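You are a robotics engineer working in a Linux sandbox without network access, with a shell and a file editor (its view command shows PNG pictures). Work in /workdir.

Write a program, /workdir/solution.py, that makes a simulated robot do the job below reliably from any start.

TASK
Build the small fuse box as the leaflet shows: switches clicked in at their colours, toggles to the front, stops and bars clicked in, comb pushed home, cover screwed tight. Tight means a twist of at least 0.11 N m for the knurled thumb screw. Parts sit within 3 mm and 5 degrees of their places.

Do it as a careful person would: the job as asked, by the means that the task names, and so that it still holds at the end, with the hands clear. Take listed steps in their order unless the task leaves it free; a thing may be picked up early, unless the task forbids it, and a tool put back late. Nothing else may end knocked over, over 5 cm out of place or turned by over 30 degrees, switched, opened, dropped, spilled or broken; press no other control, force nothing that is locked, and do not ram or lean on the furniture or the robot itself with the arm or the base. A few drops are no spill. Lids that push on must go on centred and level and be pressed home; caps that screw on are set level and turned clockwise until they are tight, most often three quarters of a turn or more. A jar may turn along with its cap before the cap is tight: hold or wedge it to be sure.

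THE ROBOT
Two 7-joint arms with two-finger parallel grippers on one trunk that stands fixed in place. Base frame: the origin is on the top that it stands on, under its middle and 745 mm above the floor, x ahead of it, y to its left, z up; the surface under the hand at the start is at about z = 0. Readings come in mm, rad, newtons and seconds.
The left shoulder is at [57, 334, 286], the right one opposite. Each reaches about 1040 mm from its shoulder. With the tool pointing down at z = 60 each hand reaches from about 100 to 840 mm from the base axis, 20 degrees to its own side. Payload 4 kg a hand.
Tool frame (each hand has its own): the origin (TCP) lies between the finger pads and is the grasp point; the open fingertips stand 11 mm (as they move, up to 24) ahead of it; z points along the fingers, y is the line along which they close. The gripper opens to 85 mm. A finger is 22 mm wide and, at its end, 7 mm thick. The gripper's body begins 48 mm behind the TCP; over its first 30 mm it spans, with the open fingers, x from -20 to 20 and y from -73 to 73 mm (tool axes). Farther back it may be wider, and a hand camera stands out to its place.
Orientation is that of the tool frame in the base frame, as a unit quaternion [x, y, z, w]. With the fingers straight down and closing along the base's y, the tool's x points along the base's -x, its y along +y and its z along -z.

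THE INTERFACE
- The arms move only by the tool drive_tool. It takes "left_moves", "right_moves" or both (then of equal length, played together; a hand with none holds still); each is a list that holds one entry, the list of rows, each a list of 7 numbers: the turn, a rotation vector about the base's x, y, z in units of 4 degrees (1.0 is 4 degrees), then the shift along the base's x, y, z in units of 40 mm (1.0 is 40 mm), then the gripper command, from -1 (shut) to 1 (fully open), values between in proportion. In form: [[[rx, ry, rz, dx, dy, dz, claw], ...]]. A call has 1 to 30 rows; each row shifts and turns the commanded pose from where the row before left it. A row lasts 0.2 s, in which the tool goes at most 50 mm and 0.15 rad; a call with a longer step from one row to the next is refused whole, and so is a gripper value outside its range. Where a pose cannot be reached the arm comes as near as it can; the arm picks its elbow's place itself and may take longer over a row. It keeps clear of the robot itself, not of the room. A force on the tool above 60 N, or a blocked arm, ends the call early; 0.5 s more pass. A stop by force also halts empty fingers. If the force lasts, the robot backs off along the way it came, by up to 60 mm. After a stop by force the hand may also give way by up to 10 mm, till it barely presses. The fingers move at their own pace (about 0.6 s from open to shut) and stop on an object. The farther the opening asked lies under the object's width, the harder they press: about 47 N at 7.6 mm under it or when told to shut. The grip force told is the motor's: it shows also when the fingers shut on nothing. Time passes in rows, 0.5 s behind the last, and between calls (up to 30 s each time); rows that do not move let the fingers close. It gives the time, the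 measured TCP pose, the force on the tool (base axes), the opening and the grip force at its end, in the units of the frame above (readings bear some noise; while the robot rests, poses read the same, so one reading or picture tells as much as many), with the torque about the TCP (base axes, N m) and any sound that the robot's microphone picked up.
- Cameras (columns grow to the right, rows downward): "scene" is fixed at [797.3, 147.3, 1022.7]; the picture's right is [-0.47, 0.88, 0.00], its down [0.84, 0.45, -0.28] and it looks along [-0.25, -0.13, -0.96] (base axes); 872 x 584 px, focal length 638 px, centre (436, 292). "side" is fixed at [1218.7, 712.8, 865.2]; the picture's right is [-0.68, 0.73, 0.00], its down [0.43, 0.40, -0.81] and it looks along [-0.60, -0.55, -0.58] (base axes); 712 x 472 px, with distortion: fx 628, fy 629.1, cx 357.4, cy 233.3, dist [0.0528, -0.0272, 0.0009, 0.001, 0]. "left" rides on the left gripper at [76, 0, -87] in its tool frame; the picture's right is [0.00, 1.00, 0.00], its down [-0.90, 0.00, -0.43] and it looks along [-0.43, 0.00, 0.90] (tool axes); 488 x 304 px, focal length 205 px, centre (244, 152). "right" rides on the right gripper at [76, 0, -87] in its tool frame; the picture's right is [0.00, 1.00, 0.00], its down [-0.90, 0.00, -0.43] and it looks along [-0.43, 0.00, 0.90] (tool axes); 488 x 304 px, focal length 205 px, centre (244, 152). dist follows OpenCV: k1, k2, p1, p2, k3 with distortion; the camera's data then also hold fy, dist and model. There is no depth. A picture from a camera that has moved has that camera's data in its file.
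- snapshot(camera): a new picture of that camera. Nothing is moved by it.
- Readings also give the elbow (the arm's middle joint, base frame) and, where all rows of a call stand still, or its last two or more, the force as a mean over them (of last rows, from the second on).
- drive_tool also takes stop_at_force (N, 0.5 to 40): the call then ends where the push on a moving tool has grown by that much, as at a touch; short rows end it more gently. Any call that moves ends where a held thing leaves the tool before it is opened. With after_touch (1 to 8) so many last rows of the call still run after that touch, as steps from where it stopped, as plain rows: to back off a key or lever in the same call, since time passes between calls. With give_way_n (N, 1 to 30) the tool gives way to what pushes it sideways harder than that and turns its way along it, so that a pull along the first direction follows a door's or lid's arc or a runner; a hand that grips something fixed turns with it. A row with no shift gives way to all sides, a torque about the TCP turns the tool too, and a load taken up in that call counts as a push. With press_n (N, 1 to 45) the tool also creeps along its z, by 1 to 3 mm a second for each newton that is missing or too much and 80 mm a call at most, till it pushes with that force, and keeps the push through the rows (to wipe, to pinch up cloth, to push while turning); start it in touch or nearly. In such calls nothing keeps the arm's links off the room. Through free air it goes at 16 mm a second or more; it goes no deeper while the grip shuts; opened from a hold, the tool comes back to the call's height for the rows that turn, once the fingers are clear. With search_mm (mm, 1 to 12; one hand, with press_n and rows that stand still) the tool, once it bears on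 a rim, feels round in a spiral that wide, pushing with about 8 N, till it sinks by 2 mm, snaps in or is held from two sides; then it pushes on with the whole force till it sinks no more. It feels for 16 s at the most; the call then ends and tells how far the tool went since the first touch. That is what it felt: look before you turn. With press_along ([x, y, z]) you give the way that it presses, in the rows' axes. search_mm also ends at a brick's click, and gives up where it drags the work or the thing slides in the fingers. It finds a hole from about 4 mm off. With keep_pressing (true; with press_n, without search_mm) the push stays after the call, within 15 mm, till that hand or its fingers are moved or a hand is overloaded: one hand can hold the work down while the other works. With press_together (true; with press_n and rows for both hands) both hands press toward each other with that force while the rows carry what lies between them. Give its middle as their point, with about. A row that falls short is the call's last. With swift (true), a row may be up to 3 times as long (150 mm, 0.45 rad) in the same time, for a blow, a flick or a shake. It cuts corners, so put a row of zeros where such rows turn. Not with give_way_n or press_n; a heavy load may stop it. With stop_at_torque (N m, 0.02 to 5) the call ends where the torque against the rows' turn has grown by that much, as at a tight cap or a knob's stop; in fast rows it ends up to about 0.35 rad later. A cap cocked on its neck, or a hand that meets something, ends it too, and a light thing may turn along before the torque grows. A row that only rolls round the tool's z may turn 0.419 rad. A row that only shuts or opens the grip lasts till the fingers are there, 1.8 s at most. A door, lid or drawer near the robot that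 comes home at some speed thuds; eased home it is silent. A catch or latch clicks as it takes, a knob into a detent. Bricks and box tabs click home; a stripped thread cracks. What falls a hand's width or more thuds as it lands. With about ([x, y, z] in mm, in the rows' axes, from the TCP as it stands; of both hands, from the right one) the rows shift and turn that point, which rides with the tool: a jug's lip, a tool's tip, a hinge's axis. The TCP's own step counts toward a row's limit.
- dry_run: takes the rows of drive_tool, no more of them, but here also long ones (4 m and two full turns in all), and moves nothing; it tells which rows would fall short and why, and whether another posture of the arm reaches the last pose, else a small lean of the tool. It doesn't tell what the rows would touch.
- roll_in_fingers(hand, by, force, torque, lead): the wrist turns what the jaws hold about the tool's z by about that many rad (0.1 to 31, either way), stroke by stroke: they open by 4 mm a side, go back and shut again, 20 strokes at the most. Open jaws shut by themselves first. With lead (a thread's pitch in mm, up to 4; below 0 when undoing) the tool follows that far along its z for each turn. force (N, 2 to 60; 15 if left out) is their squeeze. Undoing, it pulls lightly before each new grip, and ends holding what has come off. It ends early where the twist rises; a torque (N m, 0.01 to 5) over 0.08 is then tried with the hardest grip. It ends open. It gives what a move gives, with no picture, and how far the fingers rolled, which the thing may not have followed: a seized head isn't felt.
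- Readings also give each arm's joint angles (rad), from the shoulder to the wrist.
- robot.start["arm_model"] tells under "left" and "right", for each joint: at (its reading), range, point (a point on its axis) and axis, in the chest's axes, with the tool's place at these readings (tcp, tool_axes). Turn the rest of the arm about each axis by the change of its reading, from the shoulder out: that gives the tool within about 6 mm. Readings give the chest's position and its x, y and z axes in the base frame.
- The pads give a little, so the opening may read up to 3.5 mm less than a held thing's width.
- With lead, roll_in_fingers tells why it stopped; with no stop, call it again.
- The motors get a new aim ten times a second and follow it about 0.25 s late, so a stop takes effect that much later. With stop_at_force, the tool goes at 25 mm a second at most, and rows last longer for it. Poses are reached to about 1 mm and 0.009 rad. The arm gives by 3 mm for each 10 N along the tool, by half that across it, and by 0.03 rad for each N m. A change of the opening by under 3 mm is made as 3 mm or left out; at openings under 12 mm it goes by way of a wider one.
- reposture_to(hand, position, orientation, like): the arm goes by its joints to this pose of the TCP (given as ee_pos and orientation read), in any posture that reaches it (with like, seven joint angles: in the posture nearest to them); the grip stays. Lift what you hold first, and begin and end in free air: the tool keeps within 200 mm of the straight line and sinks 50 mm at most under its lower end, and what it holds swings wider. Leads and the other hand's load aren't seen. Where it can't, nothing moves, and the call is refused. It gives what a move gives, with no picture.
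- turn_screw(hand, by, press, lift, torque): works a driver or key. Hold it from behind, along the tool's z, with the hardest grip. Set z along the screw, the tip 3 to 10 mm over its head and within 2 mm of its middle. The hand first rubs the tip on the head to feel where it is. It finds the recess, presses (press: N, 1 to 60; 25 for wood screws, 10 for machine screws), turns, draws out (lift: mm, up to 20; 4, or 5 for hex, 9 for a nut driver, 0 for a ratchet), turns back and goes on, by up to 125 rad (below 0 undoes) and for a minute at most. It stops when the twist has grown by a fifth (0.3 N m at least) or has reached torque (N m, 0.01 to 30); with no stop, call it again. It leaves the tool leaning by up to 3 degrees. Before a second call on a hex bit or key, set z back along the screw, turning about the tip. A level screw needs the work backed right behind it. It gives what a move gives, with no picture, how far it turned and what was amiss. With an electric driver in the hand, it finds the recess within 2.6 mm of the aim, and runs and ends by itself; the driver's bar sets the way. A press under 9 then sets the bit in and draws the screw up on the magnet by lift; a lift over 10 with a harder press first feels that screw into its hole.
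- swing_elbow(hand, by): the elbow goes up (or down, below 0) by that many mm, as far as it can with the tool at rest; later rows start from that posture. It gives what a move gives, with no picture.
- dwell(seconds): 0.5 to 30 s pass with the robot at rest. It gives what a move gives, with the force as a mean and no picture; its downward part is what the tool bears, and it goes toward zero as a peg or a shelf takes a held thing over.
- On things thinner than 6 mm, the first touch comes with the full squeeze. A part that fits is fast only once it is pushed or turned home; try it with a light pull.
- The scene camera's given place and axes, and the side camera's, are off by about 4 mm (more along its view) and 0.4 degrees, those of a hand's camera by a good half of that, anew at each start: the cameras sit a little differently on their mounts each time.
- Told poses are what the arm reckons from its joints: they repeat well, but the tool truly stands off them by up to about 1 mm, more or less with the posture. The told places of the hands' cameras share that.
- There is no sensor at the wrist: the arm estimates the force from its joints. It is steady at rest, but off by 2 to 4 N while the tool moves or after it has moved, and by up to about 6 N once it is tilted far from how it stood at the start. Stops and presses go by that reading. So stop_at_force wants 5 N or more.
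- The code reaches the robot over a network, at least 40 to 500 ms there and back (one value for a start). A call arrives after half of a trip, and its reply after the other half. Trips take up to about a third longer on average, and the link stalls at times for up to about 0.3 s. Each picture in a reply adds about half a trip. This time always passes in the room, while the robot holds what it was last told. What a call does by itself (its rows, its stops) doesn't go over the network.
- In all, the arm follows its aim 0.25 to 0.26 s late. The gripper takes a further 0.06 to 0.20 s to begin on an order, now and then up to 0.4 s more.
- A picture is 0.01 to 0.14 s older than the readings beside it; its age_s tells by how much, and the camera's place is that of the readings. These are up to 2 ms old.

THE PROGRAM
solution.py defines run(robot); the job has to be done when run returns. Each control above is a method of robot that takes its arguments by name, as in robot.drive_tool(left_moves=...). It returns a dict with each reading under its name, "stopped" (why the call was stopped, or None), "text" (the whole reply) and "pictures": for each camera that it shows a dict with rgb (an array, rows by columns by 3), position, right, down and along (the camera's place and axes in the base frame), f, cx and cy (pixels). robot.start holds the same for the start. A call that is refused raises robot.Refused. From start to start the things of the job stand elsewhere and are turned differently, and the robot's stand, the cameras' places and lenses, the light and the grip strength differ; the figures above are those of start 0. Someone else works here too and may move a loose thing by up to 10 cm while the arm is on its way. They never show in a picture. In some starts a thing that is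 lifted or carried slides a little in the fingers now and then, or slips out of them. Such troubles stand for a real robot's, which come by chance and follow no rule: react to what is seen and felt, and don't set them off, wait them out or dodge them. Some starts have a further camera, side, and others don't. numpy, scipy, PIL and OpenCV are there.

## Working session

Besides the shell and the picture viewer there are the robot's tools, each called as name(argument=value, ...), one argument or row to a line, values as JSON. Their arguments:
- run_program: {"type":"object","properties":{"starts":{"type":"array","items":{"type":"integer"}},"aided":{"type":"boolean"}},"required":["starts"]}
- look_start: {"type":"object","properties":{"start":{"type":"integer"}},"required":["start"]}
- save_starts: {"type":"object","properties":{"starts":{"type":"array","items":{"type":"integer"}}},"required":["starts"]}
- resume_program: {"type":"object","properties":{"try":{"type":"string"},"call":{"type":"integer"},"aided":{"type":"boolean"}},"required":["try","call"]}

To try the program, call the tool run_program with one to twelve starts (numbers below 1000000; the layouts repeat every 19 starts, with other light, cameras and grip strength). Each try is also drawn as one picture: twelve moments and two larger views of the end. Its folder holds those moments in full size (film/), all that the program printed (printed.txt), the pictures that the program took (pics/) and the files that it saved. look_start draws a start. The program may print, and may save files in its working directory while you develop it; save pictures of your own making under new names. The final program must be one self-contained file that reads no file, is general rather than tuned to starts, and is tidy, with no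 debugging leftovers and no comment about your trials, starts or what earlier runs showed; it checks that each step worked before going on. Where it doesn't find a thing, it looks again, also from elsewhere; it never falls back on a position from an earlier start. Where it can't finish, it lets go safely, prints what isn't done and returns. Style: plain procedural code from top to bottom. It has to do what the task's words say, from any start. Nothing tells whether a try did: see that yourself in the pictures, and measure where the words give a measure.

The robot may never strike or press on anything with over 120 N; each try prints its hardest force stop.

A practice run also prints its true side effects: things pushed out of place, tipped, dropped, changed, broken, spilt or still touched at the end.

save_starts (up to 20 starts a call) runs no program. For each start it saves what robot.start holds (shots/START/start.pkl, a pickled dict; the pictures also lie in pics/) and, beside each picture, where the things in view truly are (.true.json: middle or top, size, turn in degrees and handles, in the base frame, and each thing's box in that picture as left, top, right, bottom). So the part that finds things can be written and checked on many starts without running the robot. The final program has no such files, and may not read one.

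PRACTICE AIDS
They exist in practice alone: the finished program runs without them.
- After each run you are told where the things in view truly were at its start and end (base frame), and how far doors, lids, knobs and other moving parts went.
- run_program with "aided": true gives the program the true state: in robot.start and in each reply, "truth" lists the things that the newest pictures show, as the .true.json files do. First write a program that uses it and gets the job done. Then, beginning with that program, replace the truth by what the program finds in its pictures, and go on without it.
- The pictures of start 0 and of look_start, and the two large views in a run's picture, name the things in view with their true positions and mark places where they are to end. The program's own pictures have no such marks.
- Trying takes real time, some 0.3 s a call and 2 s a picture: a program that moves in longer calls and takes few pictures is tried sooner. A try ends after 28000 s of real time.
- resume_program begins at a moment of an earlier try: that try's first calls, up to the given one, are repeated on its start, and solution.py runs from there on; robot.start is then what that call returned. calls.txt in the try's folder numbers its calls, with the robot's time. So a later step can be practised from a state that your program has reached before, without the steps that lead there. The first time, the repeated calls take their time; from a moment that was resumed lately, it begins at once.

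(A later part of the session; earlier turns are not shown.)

run_program(
  starts=[115,1064,1034,1059,1077,1010,1000,1062,1007,1060,1061,1063],
)

```text
start 115: the program ran to its end; ended at 1635 s after 1025 calls; force stops 0; side effects: none; picture: runs/052_start115/film.png
truly, at the start (base frame, mm): fuse box base middle [455.0, -69.0, 46.0], turned -178.0 degrees; busbar comb middle [554.0, -395.0, 16.0], turned 90.0 degrees; fuse box cover middle [407.0, -350.0, 43.0], turned 90.0 degrees; main switch middle [467.0, 175.0, 46.0], turned 90.0 degrees; earth trip middle [467.0, 243.0, 46.0], turned 90.0 degrees; orange breaker middle [350.0, 115.0, 46.0], turned 90.0 degrees; yellow breaker middle [350.0, 165.0, 46.0], turned 90.0 degrees; yellow breaker middle [467.0, 115.0, 46.0], turned 90.0 degrees; orange breaker middle [350.0, 265.0, 46.0], turned 90.0 degrees; purple breaker middle [350.0, 215.0, 46.0], turned 90.0 degrees; purple breaker middle [350.0, 315.0, 46.0], turned 90.0 degrees; rail end stop middle [446.0, 315.0, 26.0], turned 180.0 degrees; rail end stop middle [488.0, 315.0, 26.0], turned 180.0 degrees; neutral bar middle [555.0, 155.0, 20.0], turned 90.0 degrees; earth bar middle [562.0, 261.0, 16.0], turned 96.0 degrees; knurled thumb screw middle [560.0, -285.0, 23.0], turned 90.0 degrees
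truly, at the end (base frame, mm): fuse box base middle [455.0, -69.0, 46.0], turned -178.0 degrees; busbar comb middle [426.0, -31.0, 56.0], turned -179.0 degrees; fuse box cover middle [455.0, -69.0, 67.0], turned -178.0 degrees; main switch middle [527.0, -72.0, 72.0], turned -178.0 degrees; earth trip middle [491.0, -73.0, 72.0], turned -178.0 degrees; orange breaker middle [464.0, -74.0, 72.0], turned -178.0 degrees; yellow breaker middle [446.0, -74.0, 72.0], turned -178.0 degrees; yellow breaker middle [428.0, -75.0, 72.0], turned -179.0 degrees; orange breaker middle [410.0, -75.0, 72.0], turned -179.0 degrees; purple breaker middle [392.0, -76.0, 72.0], turned -179.0 degrees; purple breaker middle [374.0, -76.0, 72.0], turned -179.0 degrees; rail end stop middle [360.0, -77.0, 52.0], turned -179.0 degrees; rail end stop middle [550.0, -71.0, 52.0], turned -179.0 degrees; neutral bar middle [507.0, -144.0, 44.0], turned 2.0 degrees; earth bar middle [407.0, -146.0, 44.0], turned 2.0 degrees; knurled thumb screw middle [568.0, -71.0, 85.0], turned -64.0 degrees
The fuse box is built.

start 1064: the program ran to its end; ended at 1485 s after 1028 calls; force stops 0; side effects: none; picture: runs/052_start1064/film.png
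truly, at the start (base frame, mm): fuse box base middle [453.0, -91.0, 46.0], turned 179.0 degrees; busbar comb middle [554.0, -395.0, 16.0], turned 90.0 degrees; fuse box cover middle [407.0, -350.0, 43.0], turned 90.0 degrees; main switch middle [467.0, 175.0, 46.0], turned 90.0 degrees; earth trip middle [467.0, 243.0, 46.0], turned 90.0 degrees; orange breaker middle [350.0, 115.0, 46.0], turned 90.0 degrees; yellow breaker middle [350.0, 165.0, 46.0], turned 90.0 degrees; yellow breaker middle [467.0, 115.0, 46.0], turned 90.0 degrees; orange breaker middle [350.0, 265.0, 46.0], turned 90.0 degrees; purple breaker middle [350.0, 215.0, 46.0], turned 90.0 degrees; purple breaker middle [350.0, 315.0, 46.0], turned 90.0 degrees; rail end stop middle [446.0, 315.0, 26.0], turned 180.0 degrees; rail end stop middle [488.0, 315.0, 26.0], turned 180.0 degrees; neutral bar middle [555.0, 155.0, 20.0], turned 90.0 degrees; earth bar middle [555.0, 270.0, 20.0], turned 90.0 degrees; knurled thumb screw middle [560.0, -285.0, 23.0], turned 90.0 degrees
truly, at the end (base frame, mm): fuse box base middle [452.0, -90.0, 46.0], turned 178.0 degrees; busbar comb middle [426.0, -51.0, 56.0], turned 178.0 degrees; fuse box cover middle [451.0, -90.0, 67.0], turned 178.0 degrees; main switch middle [524.0, -97.0, 72.0], turned 178.0 degrees; earth trip middle [488.0, -96.0, 72.0], turned 178.0 degrees; orange breaker middle [461.0, -95.0, 72.0], turned 178.0 degrees; yellow breaker middle [443.0, -95.0, 72.0], turned 178.0 degrees; yellow breaker middle [425.0, -94.0, 72.0], turned 178.0 degrees; orange breaker middle [407.0, -94.0, 72.0], turned 179.0 degrees; purple breaker middle [389.0, -93.0, 72.0], turned 178.0 degrees; purple breaker middle [371.0, -92.0, 72.0], turned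 178.0 degrees; rail end stop middle [357.0, -92.0, 52.0], turned -2.0 degrees; rail end stop middle [547.0, -98.0, 52.0], turned 178.0 degrees; neutral bar middle [500.0, -168.0, 44.0], turned 178.0 degrees; earth bar middle [400.0, -164.0, 44.0], turned 178.0 degrees; knurled thumb screw middle [565.0, -99.0, 85.0], turned 112.0 degrees
The fuse box is built.

start 1034: the program ran to its end; ended at 1580 s after 980 calls; force stops 0; side effects: none; picture: runs/052_start1034/film.png
truly, at the start (base frame, mm): fuse box base middle [469.0, 77.0, 46.0], turned -177.0 degrees; busbar comb middle [554.0, -295.0, 16.0], turned 90.0 degrees; fuse box cover middle [407.0, -250.0, 43.0], turned 90.0 degrees; main switch middle [467.0, 275.0, 46.0], turned 90.0 degrees; earth trip middle [467.0, 343.0, 46.0], turned 90.0 degrees; orange breaker middle [350.0, 215.0, 46.0], turned 90.0 degrees; yellow breaker middle [350.0, 265.0, 46.0], turned 90.0 degrees; yellow breaker middle [467.0, 215.0, 46.0], turned 90.0 degrees; orange breaker middle [350.0, 365.0, 46.0], turned 90.0 degrees; purple breaker middle [350.0, 315.0, 46.0], turned 90.0 degrees; purple breaker middle [350.0, 415.0, 46.0], turned 90.0 degrees; rail end stop middle [446.0, 415.0, 26.0], turned 180.0 degrees; rail end stop middle [488.0, 415.0, 26.0], turned 180.0 degrees; neutral bar middle [555.0, 255.0, 20.0], turned 90.0 degrees; earth bar middle [555.0, 370.0, 20.0], turned 90.0 degrees; knurled thumb screw middle [560.0, -185.0, 23.0], turned 90.0 degrees
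truly, at the end (base frame, mm): fuse box base middle [468.0, 76.0, 46.0], turned -178.0 degrees; busbar comb middle [440.0, 113.0, 56.0], turned -178.0 degrees; fuse box cover middle [468.0, 76.0, 67.0], turned -178.0 degrees; main switch middle [540.0, 74.0, 72.0], turned -178.0 degrees; earth trip middle [504.0, 73.0, 72.0], turned -178.0 degrees; orange breaker middle [477.0, 72.0, 72.0], turned -178.0 degrees; yellow breaker middle [441.0, 70.0, 72.0], turned -178.0 degrees; yellow breaker middle [459.0, 71.0, 72.0], turned -178.0 degrees; orange breaker middle [423.0, 70.0, 72.0], turned -178.0 degrees; purple breaker middle [387.0, 68.0, 72.0], turned -178.0 degrees; purple breaker middle [405.0, 69.0, 72.0], turned -178.0 degrees; rail end stop middle [374.0, 68.0, 52.0], turned 2.0 degrees; rail end stop middle [563.0, 75.0, 52.0], turned -178.0 degrees; neutral bar middle [521.0, 2.0, 44.0], turned 2.0 degrees; earth bar middle [421.0, -2.0, 44.0], turned 2.0 degrees; knurled thumb screw middle [581.0, 76.0, 85.0], turned -64.0 degrees
The fuse box is built.

start 1059: the program ran to its end; ended at 1738 s after 995 calls; force stops 0; side effects: none; picture: runs/052_start1059/film.png
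truly, at the start (base frame, mm): fuse box base middle [443.0, -160.0, 46.0], turned 90.0 degrees; busbar comb middle [554.0, -495.0, 16.0], turned 90.0 degrees; fuse box cover middle [407.0, -450.0, 43.0], turned 90.0 degrees; main switch middle [467.0, 75.0, 46.0], turned 90.0 degrees; earth trip middle [467.0, 143.0, 46.0], turned 90.0 degrees; orange breaker middle [350.0, 15.0, 46.0], turned 90.0 degrees; yellow breaker middle [350.0, 65.0, 46.0], turned 90.0 degrees; yellow breaker middle [467.0, 15.0, 46.0], turned 90.0 degrees; orange breaker middle [350.0, 165.0, 46.0], turned 90.0 degrees; purple breaker middle [350.0, 115.0, 46.0], turned 90.0 degrees; purple breaker middle [350.0, 215.0, 46.0], turned 90.0 degrees; rail end stop middle [446.0, 215.0, 26.0], turned 180.0 degrees; rail end stop middle [488.0, 215.0, 26.0], turned 180.0 degrees; neutral bar middle [570.0, 75.0, 16.0], turned 158.0 degrees; earth bar middle [555.0, 170.0, 20.0], turned 90.0 degrees; knurled thumb screw middle [560.0, -385.0, 23.0], turned 90.0 degrees
truly, at the end (base frame, mm): fuse box base middle [441.0, -162.0, 46.0], turned 91.0 degrees; busbar comb middle [479.0, -135.0, 56.0], turned 91.0 degrees; fuse box cover middle [441.0, -162.0, 67.0], turned 91.0 degrees; main switch middle [437.0, -234.0, 72.0], turned 90.0 degrees; earth trip middle [436.0, -198.0, 72.0], turned 91.0 degrees; orange breaker middle [436.0, -171.0, 72.0], turned 90.0 degrees; yellow breaker middle [436.0, -135.0, 72.0], turned 91.0 degrees; yellow breaker middle [436.0, -153.0, 72.0], turned 91.0 degrees; orange breaker middle [436.0, -117.0, 72.0], turned 91.0 degrees; purple breaker middle [436.0, -99.0, 72.0], turned 91.0 degrees; purple breaker middle [435.0, -81.0, 72.0], turned 91.0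 degrees; rail end stop middle [437.0, -257.0, 52.0], turned -89.0 degrees; rail end stop middle [435.0, -68.0, 52.0], turned -90.0 degrees; neutral bar middle [366.0, -213.0, 44.0], turned -90.0 degrees; earth bar middle [365.0, -113.0, 44.0], turned 91.0 degrees; knurled thumb screw middle [437.0, -275.0, 85.0], turned 31.0 degrees
The fuse box is built.

start 1077: the program ran to its end; ended at 1372 s after 998 calls; force stops 0; side effects: none; picture: runs/052_start1077/film.png
truly, at the start (base frame, mm): fuse box base middle [461.0, -99.0, 46.0], turned -1.0 degrees; busbar comb middle [554.0, -395.0, 16.0], turned 90.0 degrees; fuse box cover middle [407.0, -350.0, 43.0], turned 90.0 degrees; main switch middle [467.0, 175.0, 46.0], turned 90.0 degrees; earth trip middle [467.0, 243.0, 46.0], turned 90.0 degrees; orange breaker middle [350.0, 115.0, 46.0], turned 90.0 degrees; yellow breaker middle [350.0, 165.0, 46.0], turned 90.0 degrees; yellow breaker middle [467.0, 115.0, 46.0], turned 90.0 degrees; orange breaker middle [350.0, 265.0, 46.0], turned 90.0 degrees; purple breaker middle [350.0, 215.0, 46.0], turned 90.0 degrees; purple breaker middle [350.0, 315.0, 46.0], turned 90.0 degrees; rail end stop middle [446.0, 315.0, 26.0], turned 180.0 degrees; rail end stop middle [488.0, 315.0, 26.0], turned 180.0 degrees; neutral bar middle [555.0, 155.0, 20.0], turned 90.0 degrees; earth bar middle [555.0, 270.0, 20.0], turned 90.0 degrees; knurled thumb screw middle [570.0, -265.0, 22.0], turned -93.0 degrees
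truly, at the end (base frame, mm): fuse box base middle [462.0, -100.0, 46.0], turned -1.0 degrees; busbar comb middle [488.0, -139.0, 56.0], turned -1.0 degrees; fuse box cover middle [462.0, -101.0, 67.0], turned -1.0 degrees; main switch middle [390.0, -94.0, 72.0], turned -1.0 degrees; earth trip middle [426.0, -95.0, 72.0], turned -1.0 degrees; orange breaker middle [453.0, -95.0, 72.0], turned -1.0 degrees; yellow breaker middle [471.0, -96.0, 72.0], turned -1.0 degrees; yellow breaker middle [489.0, -96.0, 72.0], turned -1.0 degrees; orange breaker middle [507.0, -96.0, 72.0], turned -1.0 degrees; purple breaker middle [525.0, -97.0, 72.0], turned -1.0 degrees; purple breaker middle [543.0, -97.0, 72.0], turned -1.0 degrees; rail end stop middle [556.0, -97.0, 52.0], turned 179.0 degrees; rail end stop middle [367.0, -94.0, 52.0], turned -1.0 degrees; neutral bar middle [413.0, -23.0, 44.0], turned 179.0 degrees; earth bar middle [513.0, -25.0, 44.0], turned 179.0 degrees; knurled thumb screw middle [575.0, -98.0, 85.0], turned -71.0 degrees
The fuse box is built.

start 1010: the program ran to its end; ended at 1965 s after 1168 calls; force stops 0; side effects: none; picture: runs/052_start1010/film.png
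truly, at the start (base frame, mm): fuse box base middle [503.0, -21.0, 46.0], turned 133.0 degrees; busbar comb middle [325.0, -318.0, 16.0], turned 45.0 degrees; fuse box cover middle [252.0, -182.0, 43.0], turned 45.0 degrees; main switch middle [666.0, 147.0, 46.0], turned 45.0 degrees; earth trip middle [714.0, 195.0, 46.0], turned 45.0 degrees; orange breaker middle [541.0, 187.0, 46.0], turned 45.0 degrees; yellow breaker middle [576.0, 223.0, 46.0], turned 45.0 degrees; yellow breaker middle [624.0, 105.0, 46.0], turned 45.0 degrees; orange breaker middle [647.0, 294.0, 46.0], turned 45.0 degrees; purple breaker middle [612.0, 258.0, 46.0], turned 45.0 degrees; purple breaker middle [682.0, 329.0, 46.0], turned 45.0 degrees; rail end stop middle [750.0, 261.0, 26.0], turned 135.0 degrees; rail end stop middle [780.0, 231.0, 26.0], turned 135.0 degrees; neutral bar middle [714.0, 71.0, 20.0], turned 45.0 degrees; earth bar middle [814.0, 146.0, 16.0], turned 78.0 degrees; knurled thumb screw middle [407.0, -244.0, 23.0], turned 45.0 degrees
truly, at the end (base frame, mm): fuse box base middle [503.0, -25.0, 46.0], turned 133.0 degrees; busbar comb middle [512.0, 21.0, 56.0], turned 133.0 degrees; fuse box cover middle [504.0, -25.0, 67.0], turned 133.0 degrees; main switch middle [549.0, -81.0, 72.0], turned 133.0 degrees; earth trip middle [524.0, -55.0, 72.0], turned 133.0 degrees; orange breaker middle [506.0, -35.0, 72.0], turned 133.0 degrees; yellow breaker middle [493.0, -22.0, 72.0], turned 133.0 degrees; yellow breaker middle [481.0, -9.0, 72.0], turned 133.0 degrees; orange breaker middle [469.0, 4.0, 72.0], turned 133.0 degrees; purple breaker middle [456.0, 17.0, 72.0], turned 133.0 degrees; purple breaker middle [444.0, 31.0, 72.0], turned 133.0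 degrees; rail end stop middle [564.0, -97.0, 52.0], turned -46.0 degrees; rail end stop middle [435.0, 41.0, 52.0], turned 133.0 degrees; neutral bar middle [482.0, -113.0, 44.0], turned 133.0 degrees; earth bar middle [413.0, -41.0, 44.0], turned 133.0 degrees; knurled thumb screw middle [422.0, 54.0, 85.0], turned 46.0 degrees
The fuse box is built.

start 1000: the program ran to its end; ended at 1595 s after 1014 calls; force stops 0; side effects: none; picture: runs/052_start1000/film.png
truly, at the start (base frame, mm): fuse box base middle [451.0, -5.0, 46.0], turned 131.0 degrees; busbar comb middle [325.0, -318.0, 16.0], turned 45.0 degrees; fuse box cover middle [252.0, -182.0, 43.0], turned 45.0 degrees; main switch middle [666.0, 147.0, 46.0], turned 45.0 degrees; earth trip middle [714.0, 195.0, 46.0], turned 45.0 degrees; orange breaker middle [541.0, 187.0, 46.0], turned 45.0 degrees; yellow breaker middle [576.0, 223.0, 46.0], turned 45.0 degrees; yellow breaker middle [624.0, 105.0, 46.0], turned 45.0 degrees; orange breaker middle [647.0, 293.0, 46.0], turned 45.0 degrees; purple breaker middle [612.0, 258.0, 46.0], turned 45.0 degrees; purple breaker middle [682.0, 329.0, 46.0], turned 45.0 degrees; rail end stop middle [750.0, 261.0, 26.0], turned 135.0 degrees; rail end stop middle [780.0, 231.0, 26.0], turned 135.0 degrees; neutral bar middle [714.0, 71.0, 20.0], turned 45.0 degrees; earth bar middle [795.0, 152.0, 20.0], turned 45.0 degrees; knurled thumb screw middle [407.0, -244.0, 23.0], turned 45.0 degrees
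truly, at the end (base frame, mm): fuse box base middle [453.0, -4.0, 46.0], turned 131.0 degrees; busbar comb middle [465.0, 41.0, 56.0], turned 131.0 degrees; fuse box cover middle [453.0, -4.0, 67.0], turned 131.0 degrees; main switch middle [496.0, -62.0, 72.0], turned 130.0 degrees; earth trip middle [473.0, -34.0, 72.0], turned 130.0 degrees; orange breaker middle [420.0, 27.0, 72.0], turned 130.0 degrees; yellow breaker middle [443.0, 0.0, 72.0], turned 130.0 degrees; yellow breaker middle [432.0, 13.0, 72.0], turned 130.0 degrees; orange breaker middle [455.0, -14.0, 72.0], turned 130.0 degrees; purple breaker middle [396.0, 54.0, 72.0], turned 131.0 degrees; purple breaker middle [408.0, 41.0, 72.0], turned 131.0 degrees; rail end stop middle [511.0, -79.0, 52.0], turned -49.0 degrees; rail end stop middle [387.0, 65.0, 52.0], turned 131.0 degrees; neutral bar middle [428.0, -91.0, 44.0], turned -49.0 degrees; earth bar middle [363.0, -15.0, 44.0], turned -49.0 degrees; knurled thumb screw middle [523.0, -93.0, 85.0], turned 15.0 degrees
The fuse box is built.

start 1062: the program ran to its end; ended at 1433 s after 984 calls; force stops 0; side effects: none; picture: runs/052_start1062/film.png
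truly, at the start (base frame, mm): fuse box base middle [456.0, 28.0, 46.0], turned 0.0 degrees; busbar comb middle [554.0, -295.0, 16.0], turned 90.0 degrees; fuse box cover middle [407.0, -250.0, 43.0], turned 90.0 degrees; main switch middle [467.0, 275.0, 46.0], turned 90.0 degrees; earth trip middle [467.0, 343.0, 46.0], turned 90.0 degrees; orange breaker middle [350.0, 215.0, 46.0], turned 90.0 degrees; yellow breaker middle [350.0, 265.0, 46.0], turned 90.0 degrees; yellow breaker middle [467.0, 215.0, 46.0], turned 90.0 degrees; orange breaker middle [350.0, 365.0, 46.0], turned 90.0 degrees; purple breaker middle [350.0, 315.0, 46.0], turned 90.0 degrees; purple breaker middle [350.0, 415.0, 46.0], turned 90.0 degrees; rail end stop middle [446.0, 415.0, 26.0], turned 180.0 degrees; rail end stop middle [488.0, 415.0, 26.0], turned 180.0 degrees; neutral bar middle [555.0, 255.0, 20.0], turned 90.0 degrees; earth bar middle [555.0, 370.0, 20.0], turned 90.0 degrees; knurled thumb screw middle [560.0, -185.0, 23.0], turned 90.0 degrees
truly, at the end (base frame, mm): fuse box base middle [457.0, 24.0, 46.0], turned 0.0 degrees; busbar comb middle [486.0, -14.0, 56.0], turned 0.0 degrees; fuse box cover middle [458.0, 23.0, 67.0], turned 0.0 degrees; main switch middle [385.0, 29.0, 72.0], turned 1.0 degrees; earth trip middle [421.0, 29.0, 72.0], turned 0.0 degrees; orange breaker middle [448.0, 29.0, 72.0], turned 1.0 degrees; yellow breaker middle [484.0, 29.0, 72.0], turned 0.0 degrees; yellow breaker middle [466.0, 29.0, 72.0], turned 1.0 degrees; orange breaker middle [502.0, 30.0, 72.0], turned 1.0 degrees; purple breaker middle [538.0, 30.0, 72.0], turned 1.0 degrees; purple breaker middle [520.0, 30.0, 72.0], turned 0.0 degrees; rail end stop middle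 [363.0, 29.0, 52.0], turned -1.0 degrees; rail end stop middle [552.0, 30.0, 52.0], turned -1.0 degrees; neutral bar middle [407.0, 100.0, 44.0], turned 1.0 degrees; earth bar middle [507.0, 101.0, 44.0], turned 1.0 degrees; knurled thumb screw middle [570.0, 30.0, 85.0], turned -65.0 degrees
The fuse box is built.

start 1007: the program ran to its end; ended at 2803 s after 1103 calls; force stops 0; side effects: fusebox comb on the floor; picture: runs/052_start1007/film.png
truly, at the start (base frame, mm): fuse box base middle [453.0, -91.0, 46.0], turned 179.0 degrees; busbar comb middle [554.0, -395.0, 16.0], turned 90.0 degrees; fuse box cover middle [407.0, -350.0, 43.0], turned 90.0 degrees; main switch middle [467.0, 175.0, 46.0], turned 90.0 degrees; earth trip middle [467.0, 243.0, 46.0], turned 90.0 degrees; orange breaker middle [350.0, 115.0, 46.0], turned 90.0 degrees; yellow breaker middle [350.0, 165.0, 46.0], turned 90.0 degrees; yellow breaker middle [467.0, 115.0, 46.0], turned 90.0 degrees; orange breaker middle [350.0, 265.0, 46.0], turned 90.0 degrees; purple breaker middle [350.0, 215.0, 46.0], turned 90.0 degrees; purple breaker middle [350.0, 315.0, 46.0], turned 90.0 degrees; rail end stop middle [446.0, 315.0, 26.0], turned 180.0 degrees; rail end stop middle [488.0, 315.0, 26.0], turned 180.0 degrees; neutral bar middle [555.0, 155.0, 20.0], turned 90.0 degrees; earth bar middle [555.0, 270.0, 20.0], turned 90.0 degrees; knurled thumb screw middle [560.0, -285.0, 23.0], turned 90.0 degrees
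truly, at the end (base frame, mm): fuse box base middle [454.0, -92.0, 46.0], turned 179.0 degrees; busbar comb middle [1144.0, 64.0, -738.0], turned 155.0 degrees; fuse box cover middle [407.0, -350.0, 43.0], turned 90.0 degrees; main switch middle [525.0, -98.0, 72.0], turned 179.0 degrees; earth trip middle [489.0, -97.0, 72.0], turned 179.0 degrees; orange breaker middle [462.0, -97.0, 72.0], turned 179.0 degrees; yellow breaker middle [444.0, -96.0, 72.0], turned 179.0 degrees; yellow breaker middle [426.0, -96.0, 72.0], turned 179.0 degrees; orange breaker middle [408.0, -96.0, 72.0], turned 179.0 degrees; purple breaker middle [390.0, -96.0, 72.0], turned 179.0 degrees; purple breaker middle [372.0, -95.0, 72.0], turned 179.0 degrees; rail end stop middle [548.0, -98.0, 52.0], turned 178.0 degrees; rail end stop middle [359.0, -95.0, 52.0], turned -1.0 degrees; neutral bar middle [502.0, -168.0, 44.0], turned 179.0 degrees; earth bar middle [402.0, -167.0, 44.0], turned 179.0 degrees; knurled thumb screw middle [560.0, -285.0, 23.0], turned 90.0 degrees
Not done: comb, cover, screw, screw

start 1060: the program ran to its end; ended at 2260 s after 1222 calls; force stops 0; side effects: none; picture: runs/052_start1060/film.png
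truly, at the start (base frame, mm): fuse box base middle [443.0, -60.0, 46.0], turned 90.0 degrees; busbar comb middle [554.0, -395.0, 16.0], turned 90.0 degrees; fuse box cover middle [407.0, -350.0, 43.0], turned 90.0 degrees; main switch middle [467.0, 175.0, 46.0], turned 90.0 degrees; earth trip middle [467.0, 243.0, 46.0], turned 90.0 degrees; orange breaker middle [350.0, 115.0, 46.0], turned 90.0 degrees; yellow breaker middle [350.0, 165.0, 46.0], turned 90.0 degrees; yellow breaker middle [467.0, 115.0, 46.0], turned 90.0 degrees; orange breaker middle [350.0, 265.0, 46.0], turned 90.0 degrees; purple breaker middle [350.0, 215.0, 46.0], turned 90.0 degrees; purple breaker middle [350.0, 315.0, 46.0], turned 90.0 degrees; rail end stop middle [446.0, 315.0, 26.0], turned 180.0 degrees; rail end stop middle [488.0, 315.0, 26.0], turned 180.0 degrees; neutral bar middle [555.0, 155.0, 20.0], turned 90.0 degrees; earth bar middle [546.0, 280.0, 16.0], turned 93.0 degrees; knurled thumb screw middle [560.0, -270.0, 22.0], turned 148.0 degrees
truly, at the end (base frame, mm): fuse box base middle [444.0, -61.0, 46.0], turned 91.0 degrees; busbar comb middle [481.0, -34.0, 56.0], turned 91.0 degrees; fuse box cover middle [444.0, -60.0, 67.0], turned 91.0 degrees; main switch middle [440.0, -133.0, 72.0], turned 91.0 degrees; earth trip middle [439.0, -97.0, 72.0], turned 91.0 degrees; orange breaker middle [439.0, -70.0, 72.0], turned 91.0 degrees; yellow breaker middle [438.0, -34.0, 72.0], turned 91.0 degrees; yellow breaker middle [439.0, -52.0, 72.0], turned 91.0 degrees; orange breaker middle [438.0, -16.0, 72.0], turned 91.0 degrees; purple breaker middle [438.0, 2.0, 72.0], turned 91.0 degrees; purple breaker middle [438.0, 20.0, 72.0], turned 91.0 degrees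; rail end stop middle [440.0, -155.0, 52.0], turned 91.0 degrees; rail end stop middle [438.0, 34.0, 52.0], turned 90.0 degrees; neutral bar middle [368.0, -112.0, 44.0], turned 91.0 degrees; earth bar middle [367.0, -12.0, 44.0], turned -90.0 degrees; knurled thumb screw middle [437.0, 52.0, 85.0], turned -22.0 degrees
The fuse box is built.

start 1061: the program ran to its end; ended at 1726 s after 1082 calls; force stops 0; side effects: none; picture: runs/052_start1061/film.png
truly, at the start (base frame, mm): fuse box base middle [461.0, 27.0, 46.0], turned 14.0 degrees; busbar comb middle [570.0, -275.0, 16.0], turned 55.0 degrees; fuse box cover middle [407.0, -250.0, 43.0], turned 90.0 degrees; main switch middle [467.0, 275.0, 46.0], turned 90.0 degrees; earth trip middle [467.0, 343.0, 46.0], turned 90.0 degrees; orange breaker middle [350.0, 215.0, 46.0], turned 90.0 degrees; yellow breaker middle [350.0, 265.0, 46.0], turned 90.0 degrees; yellow breaker middle [467.0, 215.0, 46.0], turned 90.0 degrees; orange breaker middle [350.0, 365.0, 46.0], turned 90.0 degrees; purple breaker middle [350.0, 315.0, 46.0], turned 90.0 degrees; purple breaker middle [350.0, 415.0, 46.0], turned 90.0 degrees; rail end stop middle [446.0, 415.0, 26.0], turned 180.0 degrees; rail end stop middle [488.0, 415.0, 26.0], turned 180.0 degrees; neutral bar middle [568.0, 246.0, 16.0], turned 55.0 degrees; earth bar middle [555.0, 370.0, 20.0], turned 90.0 degrees; knurled thumb screw middle [560.0, -185.0, 23.0], turned 90.0 degrees
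truly, at the end (base frame, mm): fuse box base middle [462.0, 25.0, 46.0], turned 13.0 degrees; busbar comb middle [498.0, -6.0, 56.0], turned 13.0 degrees; fuse box cover middle [463.0, 25.0, 67.0], turned 13.0 degrees; main switch middle [391.0, 13.0, 72.0], turned 13.0 degrees; earth trip middle [426.0, 22.0, 72.0], turned 13.0 degrees; orange breaker middle [452.0, 28.0, 72.0], turned 13.0 degrees; yellow breaker middle [470.0, 32.0, 72.0], turned 13.0 degrees; yellow breaker middle [488.0, 36.0, 72.0], turned 13.0 degrees; orange breaker middle [505.0, 40.0, 72.0], turned 13.0 degrees; purple breaker middle [540.0, 48.0, 72.0], turned 13.0 degrees; purple breaker middle [523.0, 44.0, 72.0], turned 14.0 degrees; rail end stop middle [553.0, 51.0, 52.0], turned -167.0 degrees; rail end stop middle [369.0, 8.0, 52.0], turned -167.0 degrees; neutral bar middle [396.0, 87.0, 44.0], turned -166.0 degrees; earth bar middle [494.0, 110.0, 44.0], turned 13.0 degrees; knurled thumb screw middle [351.0, 4.0, 85.0], turned -52.0 degrees
The fuse box is built.

start 1063: the program ran to its end; ended at 1881 s after 1101 calls; force stops 0; side effects: none; picture: runs/052_start1063/film.png
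truly, at the start (base frame, mm): fuse box base middle [483.0, -2.0, 46.0], turned 45.0 degrees; busbar comb middle [325.0, -318.0, 16.0], turned 45.0 degrees; fuse box cover middle [251.0, -201.0, 43.0], turned -135.0 degrees; main switch middle [666.0, 147.0, 46.0], turned 45.0 degrees; earth trip middle [714.0, 195.0, 46.0], turned 45.0 degrees; orange breaker middle [541.0, 187.0, 46.0], turned 45.0 degrees; yellow breaker middle [576.0, 223.0, 46.0], turned 45.0 degrees; yellow breaker middle [624.0, 105.0, 46.0], turned 45.0 degrees; orange breaker middle [647.0, 294.0, 46.0], turned 45.0 degrees; purple breaker middle [612.0, 258.0, 46.0], turned 45.0 degrees; purple breaker middle [682.0, 329.0, 46.0], turned 45.0 degrees; rail end stop middle [750.0, 261.0, 26.0], turned 135.0 degrees; rail end stop middle [780.0, 231.0, 26.0], turned 135.0 degrees; neutral bar middle [714.0, 71.0, 20.0], turned 45.0 degrees; earth bar middle [795.0, 152.0, 20.0], turned 45.0 degrees; knurled thumb screw middle [407.0, -244.0, 23.0], turned 45.0 degrees
truly, at the end (base frame, mm): fuse box base middle [483.0, -3.0, 46.0], turned 45.0 degrees; busbar comb middle [528.0, -12.0, 56.0], turned 45.0 degrees; fuse box cover middle [483.0, -4.0, 67.0], turned 44.0 degrees; main switch middle [428.0, -50.0, 72.0], turned 45.0 degrees; earth trip middle [453.0, -25.0, 72.0], turned 45.0 degrees; orange breaker middle [511.0, 32.0, 72.0], turned 45.0 degrees; yellow breaker middle [485.0, 7.0, 72.0], turned 44.0 degrees; yellow breaker middle [498.0, 19.0, 72.0], turned 45.0 degrees; orange breaker middle [473.0, -6.0, 72.0], turned 45.0 degrees; purple breaker middle [537.0, 57.0, 72.0], turned 45.0 degrees; purple breaker middle [524.0, 45.0, 72.0], turned 45.0 degrees; rail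 end stop middle [412.0, -66.0, 52.0], turned -136.0 degrees; rail end stop middle [546.0, 67.0, 52.0], turned 44.0 degrees; neutral bar middle [394.0, 16.0, 44.0], turned 45.0 degrees; earth bar middle [465.0, 86.0, 44.0], turned 45.0 degrees; knurled thumb screw middle [399.0, -79.0, 85.0], turned 110.0 degrees
The fuse box is built.
```

```bash
cd /workdir; ls; wc -l src/*.py; cd dev; python sum.py 52 | tail -40; tail -60 ../runs/052_start1007/log.txt | cut -c1-220
```

```text
build.py
cam.py
dev
final_045.py
lay.py
log.txt
mont.py
pics
runs
shots
solution.py
src
src_023
src_024
src_034
src_036
src_042
src_045
src_047
src_048
start0
    10 src/00_head.py
    28 src/05_colours.py
    69 src/10_geometry.py
   168 src/20_arm.py
    16 src/25_debug.py
   170 src/30_shapes.py
   266 src/35_parts.py
   243 src/40_pictures.py
   389 src/45_finding.py
   258 src/50_planning.py
   229 src/60_handling.py
   315 src/65_fasten.py
    67 src/70_job.py
  2228 total
1000 endx2 grex2 scrs38 scrs38 | 834:scr:stopped END 16 cpu 113.26 
1007 grex2 comx2 | 460:gre:stopped 460:gre:DROPPED_green_ 524:com:stopped 524:com:DROPPED_comb_[ 551:com:inspect_[563.5 577:com:inspect_[565.4 596:com:inspect_[565.4 629:com:thud 643:com:inspect_[548.5 657:com:inspect_[548.5 657:com:no_plan_1 669:com:inspect_[416., 682:com:inspect_[416., 682:com:no_plan_0 700:com:inspect_[416., 715:com:inspect_[511.1 731:com:inspect_[361.1 747:com:inspect_[511.9 765:com:inspect_[510.2 783:com:inspect_[322.1 800:com:inspect_[320., 800:com:no_plan_1 817:com:inspect_[445.7 833:com:inspect_[511.1 846:com:inspect_[361.1 865:com:inspect_[511.9 883:com:inspect_[510.2 897:com:inspect_[322.1 912:com:inspect_[320., 912:com:no_plan_1 (+15)
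1010 endx2 endx2 grex3 comx2 scrs40 scrs39 | 614:com:stopped 614:com:DROPPED_comb_[ 615:com:TIGHT_WAY_-inf 699:cov:inspect_[252.4 735:cov:stopped 774:scr:stopped END 16 cpu 129.30 
1034 scrs37 scrs37 | END 16 cpu 82.93 
1059 blux2 scrs37 scrs37 | 623:scr:stopped END 16 cpu 90.31 
1060 yelx2 purx2 grex4 covx2 scrs37 scrx4s38 | 172:yel:stopped 172:yel:DROPPED_yellow 176:yel:gone_holder_0. 338:pur:stopped 338:pur:DROPPED_purple 344:pur:gone_screw_0.0 506:gre:stopped 506:gre:DROPPED_green_ 531:gre:inspect_[519.5 756:scr:stopped 1044:scr:stopped END 16 cpu 145.84 
1061 orax2 blux3 comx2 scrs37 scrs37 | 122:ora:stopped 122:ora:DROPPED_orange 277:ora:stopped 596:com:stopped 596:com:DROPPED_comb_[ 712:scr:stopped END 16 cpu 118.09 
1062 scrs37 scrs37 | END 16 cpu 99.98 
1063 endx2 grex2 covx2 scrs40 scrs38 | 642:cov:inspect_[271.6 710:scr:stopped END 16 cpu 119.52 
1064 covx2 scrs37 scrx2s37 | 630:scr:stopped 857:scr:stopped END 16 cpu 107.40 
1077 covx2 scrs37 scrs37 | 623:scr:stopped 822:scr:stopped END 16 cpu 84.49 
115 grex3 covx2 scrs37 scrs37 | 849:scr:stopped END 16 cpu 115.69 
switch 96 [0.6, 0.6, 0.61, 0.61, 0.65, 0.65, 0.66, 0.66, 0.66, 0.66]
stop 34 [0.0, 0.0, 0.0, 0.0, 0.0, 0.0, 0.0, 0.0, 0.0, 0.0]
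bar 24 [0.72, 0.85, 0.86, 0.86, 0.86, 0.86, 0.87, 0.88, 0.88, 0.89]
comb 11 [0.79, 0.89, 0.92, 0.98, 0.99, 0.99, 0.99, 1.0, 1.0, 1.0]
cover 11 [0.81, 0.82, 0.82, 0.87, 0.89, 0.92, 0.96, 0.96, 0.97, 0.98]
screw 44 [0.75, 0.75, 0.75, 0.75, 0.78, 0.78, 0.78, 0.78, 0.78, 0.78]
[971 2394]   tumbled comb [459.8,-150.7,38.] z row [0.5,10.,-0.4] share 0.58 like 0.11 over -14.37
[971 2394]   tumbled comb [462.,-144.1,42.8] z row [0.7,9.9,1.5] share 0.50 like -0.02 over -51.61
[986 2443] inspect [361.1,-57.4,5.] ['comb'] 3
[986 2443]   tumbled comb [423.,-144.7,45.9] z row [-0.,-10.,-0.8] share 0.50 like 0.06 over -34.36
[986 2443]   tumbled comb [426.5,-145.5,52.] z row [-0.,10.,-0.8] share 0.58 like 0.04 over -38.21
[986 2443]   tumbled comb [444.4,-153.,39.8] z row [-0.1,-6.8,-7.3] share 0.60 like -0.02 over -22.95
[986 2443]   tumbled comb [426.8,-145.7,52.5] z row [-0.,9.8,-1.9] share 0.50 like 0.03 over -37.06
[986 2443]   tumbled comb [427.1,-146.6,48.1] z row [-0.1,-7.9,-6.1] share 0.55 like 0.04 over -32.00
[986 2443]   tumbled comb [427.6,-145.5,50.7] z row [0.,-10.,0.9] share 0.57 like 0.02 over 5.55
[986 2443]   tumbled comb [427.2,-146.8,54.3] z row [0.1,-7.5,6.7] share 0.58 like -0.18 over 10.93
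[986 2443]   tumbled comb [425.8,-146.3,49.2] z row [-0.1,0.7,10.] share 0.49 like -0.11 over -30.73
[986 2443]   tumbled comb [425.9,-146.4,46.8] z row [0.1,0.3,-10.] share 0.51 like -0.04 over -33.46
[986 2443]   tumbled comb [427.6,-145.3,51.1] z row [-0.1,-9.9,-1.3] share 0.65 like -0.00 over -27.40
[986 2443]   tumbled comb [428.9,-145.8,49.1] z row [0.2,-1.2,9.9] share 0.54 like -0.10 over -37.16
[986 2443]   tumbled comb [428.2,-146.4,51.7] z row [1.1,7.2,6.9] share 0.47 like -0.06 over -43.18
[986 2443]   tumbled comb [425.6,-145.7,50.4] z row [0.,10.,0.1] share 0.50 like 0.03 over 5.30
[986 2443]   tumbled comb [427.9,-145.7,50.3] z row [-0.,10.,0.2] share 0.51 like 0.03 over 5.02
[986 2443]   tumbled comb [425.3,-141.7,43.3] z row [1.6,9.8,-0.7] share 0.60 like 0.03 over -57.03
[986 2443]   tumbled comb [427.6,-141.7,43.6] z row [1.6,9.8,-0.6] share 0.61 like 0.03 over -56.90
[986 2443]   tumbled comb [429.8,-141.6,43.8] z row [1.6,9.8,-0.6] share 0.59 like 0.04 over -56.66
[986 2443]   tumbled comb [412.7,-151.3,42.4] z row [0.2,10.,0.] share 0.46 like -0.12 over -14.67
[986 2443]   tumbled comb [415.1,-151.3,42.] z row [0.,10.,0.] share 0.48 like -0.07 over -14.77
[986 2443]   tumbled comb [417.2,-151.3,42.] z row [0.,10.,0.] share 0.50 like -0.05 over -14.70
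[986 2443]   tumbled comb [418.9,-141.3,43.6] z row [-1.4,9.9,0.5] share 0.47 like 0.04 over -54.59
[986 2443]   tumbled comb [423.5,-151.6,42.8] z row [0.2,10.,-0.1] share 0.57 like -0.06 over -14.02
[986 2443]   tumbled comb [428.4,-151.6,41.9] z row [0.1,10.,-0.1] share 0.58 like -0.05 over -15.21
[986 2443]   tumbled comb [430.4,-151.8,42.5] z row [0.2,10.,-0.] share 0.55 like -0.07 over -15.48
[986 2443]   tumbled comb [425.8,-141.5,43.3] z row [-1.4,9.9,0.6] share 0.52 like 0.04 over -55.80
[986 2443]   tumbled comb [427.9,-141.4,43.9] z row [-1.4,9.9,0.4] share 0.53 like 0.04 over -55.20
[986 2443]   tumbled comb [429.7,-141.4,43.8] z row [-1.5,9.9,0.5] share 0.53 like 0.04 over -55.84
[1004 2502] inspect [511.9,242.2,5.] ['comb'] 3
[1004 2502]   tumbled comb [424.2,4.2,100.9] z row [-1.8,6.3,-7.5] share 0.50 like 0.05 over 32.06
[1004 2502]   tumbled comb [417.9,6.7,107.] z row [-2.8,-5.2,8.1] share 0.50 like 0.06 over 39.04
[1004 2502]   tumbled comb [336.7,475.,85.7] z row [-7.6,0.5,6.5] share 0.58 like -0.01 over 30.74
[1004 2502]   tumbled comb [327.5,482.5,77.2] z row [-7.5,1.7,-6.3] share 0.45 like -0.00 over 21.73
[1024 2556] inspect [510.2,-357.8,5.] ['comb'] 3
[1024 2556]   tumbled comb [477.4,-147.4,52.3] z row [-0.1,-8.8,4.8] share 0.50 like 0.09 over 7.69
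[1024 2556]   tumbled comb [470.9,-154.5,52.9] z row [0.7,-10.,-0.6] share 0.45 like 0.09 over -0.35
[1024 2556]   tumbled comb [479.2,-147.5,52.] z row [-0.,-8.8,4.7] share 0.50 like 0.09 over 7.80
[1024 2556]   tumbled comb [478.5,-146.4,50.8] z row [-0.,-8.6,-5.1] share 0.49 like 0.08 over 7.08
[1044 2616] inspect [322.1,302.7,5.] ['comb'] 3
[1044 2616]   tumbled comb [110.3,557.7,48.9] z row [5.7,-5.8,-5.9] share 0.71 like 0.11 over 8.53
[1044 2616]   tumbled comb [110.7,557.6,48.6] z row [5.7,-5.8,-5.8] share 0.73 like 0.11 over 7.96
[1044 2616]   tumbled comb [110.6,556.5,46.9] z row [5.5,-0.1,8.3] share 0.70 like -0.14 over 4.68
[1044 2616]   tumbled comb [110.3,557.6,48.9] z row [-5.7,-5.8,5.7] share 0.82 like 0.10 over 8.10
[1044 2616]   tumbled comb [108.5,557.6,49.9] z row [-6.1,-0.,7.9] share 0.45 like 0.10 over 4.06
[1044 2616]   tumbled comb [111.3,557.8,48.4] z row [-5.7,5.8,5.8] share 0.72 like -0.09 over 1.39
[1044 2616]   tumbled comb [110.4,557.1,48.] z row [-5.5,0.,-8.4] share 0.75 like -0.13 over 6.47
[1044 2616]   tumbled comb [94.,562.2,70.9] z row [10.,0.,-0.1] share 0.49 like -0.02 over 4.99
[1044 2616]   tumbled comb [95.1,561.4,70.9] z row [10.,0.1,-0.] share 0.46 like -0.03 over 4.89
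[1044 2616]   tumbled comb [93.,564.8,70.9] z row [10.,0.,-0.1] share 0.49 like -0.01 over 5.03
[1044 2616]   tumbled comb [92.5,567.3,70.6] z row [10.,0.1,0.1] share 0.48 like -0.01 over 4.66
[1044 2616]   tumbled comb [94.3,564.3,70.8] z row [-10.,0.,0.1] share 0.46 like 0.01 over 4.94
[1063 2668] inspect [320.,-417.3,5.] ['comb'] 3
[1063 2668] plan left cost 2.68 grip 11.80 True tool [91.6,563.5,182.1] -66.68 lean 55.00
[1070 2703]   askew [110.1,557.6,48.9] share 0.02
[1082 2738] inspect [110.1,557.6,48.9] ['comb'] 3
[1098 2781] inspect [110.1,557.6,48.9] ['comb'] 3
[1098 2781] no plan 0
[1102 2802] END 12 cpu 712.46
```

```bash
cd /workdir; grep -v "tumbled" runs/052_start1007/log.txt | awk -F'[][ ]' '$2>=495 && $2<=690' | cut -c1-200; sed -n '515,535p;615,635p' runs/052_start1007/calls.txt | cut -c1-220; cat runs/052_start1007/printed.txt | tail; ls runs/052_start1007 runs/052_start1007/film
```

```text
[499 831]   * drive_tool None ['snap'] 
[499 832]   push -72.4:1 -71.9:6 -71.6:12 -71.6:17 -71.3:22 -70.4:26 ['snap'] [-4.8,4.2,26.3]
[503 838]   base [-0.4,-0.1,0.] [-0.1,0.,-0.] share 0.77
[503 838]   sits [-0.1,0.2,-0.] 0.16 share 0.95
[503 838] ===== comb cpu 70.20 MB 195
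[503 838] plan right cost 1.30 grip 11.80 True tool [559.1,-394.5,157.1] -90.27 lean 0.08
[512 862]   rests [0 0 1]:0.91/1.28 [0 1 0]:0.44/0.48 [ 0  0 -1]:0.83/1.01
[512 862]   spot right comb [554.9,-395.,15.9] 89.97 up 1.00 share 0.91 like 0.37
[512 862] plan right cost 0.41 grip 11.80 True tool [560.5,-395.,157.1] -90.03 lean 0.08
[518 872]   near [0.4,0.1,-0.2] 0.32 share 0.83 wide 27.80
[523 877]   gripped 12.10 F [-0.8,-1.,2.1] err [-0.2,0.4,0.9]
[524 877]   * drive_tool stopped in row 4 (right hand): the held thing left the tool; the commanded pose is now the [] 
[524 878] DROPPED comb [555.9,-394.9,35.4] kit [-107.8,301.9,24.7] []
[530 894]   base [0.7,-0.5,0.1] [0.1,-0.,-0.] share 0.88
[530 894] survey: missing ['holder']
[530 894]   face grips 2776 308 11.61
[530 894] plan right cost 11.61 grip 13.90 False tool [563.9,-455.9,146.5] 90.41 lean 60.00
[551 955] inspect [563.5,-394.8,20.5] ['comb'] 3
[551 955]   face grips 2776 970 10.53
[551 955] plan right cost 10.53 grip 13.90 False tool [565.5,-393.6,154.6] -89.53 lean 30.00
[554 985]   askew [565.4,-394.1,20.4] share 0.63
[554 985]   face grips 2776 970 10.29
[554 985] plan right cost 10.29 grip 13.90 False tool [565.4,-393.3,154.6] -88.56 lean 30.00
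[560 998]   near [-0.4,-0.8,-0.] 1.26 share 0.46 wide 29.90
[577 1032] inspect [565.4,-394.1,20.4] ['comb'] 3
[577 1032]   face grips 2776 970 10.54
[577 1032] plan right cost 10.54 grip 13.90 False tool [565.5,-402.2,154.6] -89.57 lean 30.00
[580 1046]   askew [565.4,-389.1,20.5] share 0.76
[580 1046]   face grips 2776 968 10.33
[580 1046] plan right cost 10.33 grip 13.90 False tool [565.5,-396.9,154.6] -88.74 lean 30.01
[584 1058]   near [-0.6,1.,-0.] 1.14 share 0.34 wide 29.90
[596 1088] inspect [565.4,-389.1,20.5] ['comb'] 3
[596 1088]   face grips 2776 970 10.53
[596 1088] plan right cost 10.53 grip 13.90 False tool [565.4,-395.2,154.6] -89.54 lean 30.00
[599 1103]   askew [566.7,-392.9,20.4] share 0.76
[599 1103]   face grips 2776 969 10.31
[599 1103] plan right cost 10.31 grip 13.90 False tool [566.7,-393.8,154.6] -89.77 lean 30.00
[605 1117]   near [-1.1,1.3,-0.] 0.08 share 0.70 wide 29.90
[610 1123]   gripped 13.90 F [1.1,-0.1,0.7] err [0.,0.4,0.5]
[612 1126]   hold [-0.1,-0.6,10.2] [0.,-0.2,-0.1] share 0.87 firm 0.55 px 10.02 SLID w 13.90
[612 1126] put down at [548.,146.,74.8] -16.89 z row [1.,0.,0.] tool z [0.2,77.9,-45.]
[622 1153] plan right cost 5.15 grip 11.80 False tool [528.7,151.1,207.] 179.84 lean 45.00
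[627 1166]   askew [548.5,160.5,74.8] share 0.52
[629 1168]   * reposture_to None ['thud'] 
[643 1206] inspect [548.5,160.5,74.8] ['comb'] 3
[657 1266] inspect [548.5,160.5,74.8] ['comb'] 3
[657 1266]   face grips 2776 0 inf
[657 1266] no plan 1
[669 1313] inspect [416.,-37.2,58.5] ['comb'] 3
[682 1371] inspect [416.,-37.2,58.5] ['comb'] 3
[682 1371] no plan 0
[687 1409]   base [0.,-0.,-0.] [-0.,-0.,0.] share 0.88
[687 1409] survey: missing ['comb', 'holder']
515 866.0 s drive_tool
516 867.0 s drive_tool
517 871.5 s drive_tool
518 871.8 s snapshot
519 872.9 s drive_tool
520 873.8 s drive_tool
521 874.7 s drive_tool
522 876.0 s drive_tool
523 877.3 s drive_tool
524 878.5 s drive_tool
525 881.6 s drive_tool
526 891.2 s reposture_to
527 892.1 s drive_tool
528 893.0 s drive_tool
529 894.0 s drive_tool
530 894.2 s snapshot
531 910.3 s reposture_to
532 911.2 s drive_tool
533 912.1 s drive_tool
534 913.2 s drive_tool
535 913.4 s snapshot
615 1137.7 s reposture_to
616 1138.8 s drive_tool
617 1139.7 s drive_tool
618 1140.6 s drive_tool
619 1146.0 s drive_tool
620 1148.0 s drive_tool
621 1150.3 s drive_tool
622 1153.0 s drive_tool
623 1163.0 s reposture_to
624 1163.9 s drive_tool
625 1164.8 s drive_tool
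626 1165.7 s drive_tool
627 1165.9 s snapshot
628 1167.8 s drive_tool
629 1180.4 s reposture_to
630 1181.4 s drive_tool
631 1182.4 s drive_tool
632 1183.3 s drive_tool
633 1183.5 s snapshot
634 1193.4 s reposture_to
635 1194.3 s drive_tool
Not done: comb, cover, screw, screw
runs/052_start1007:
calls.txt
dump.pkl
film
film.png
log.txt
pics
printed.txt
solution.py

runs/052_start1007/film:
00_0s.png
01_77s.png
02_149s.png
03_312s.png
04_488s.png
05_754s.png
06_993s.png
07_1227s.png
08_1491s.png
09_2017s.png
10_2433s.png
11_2803s.png
```

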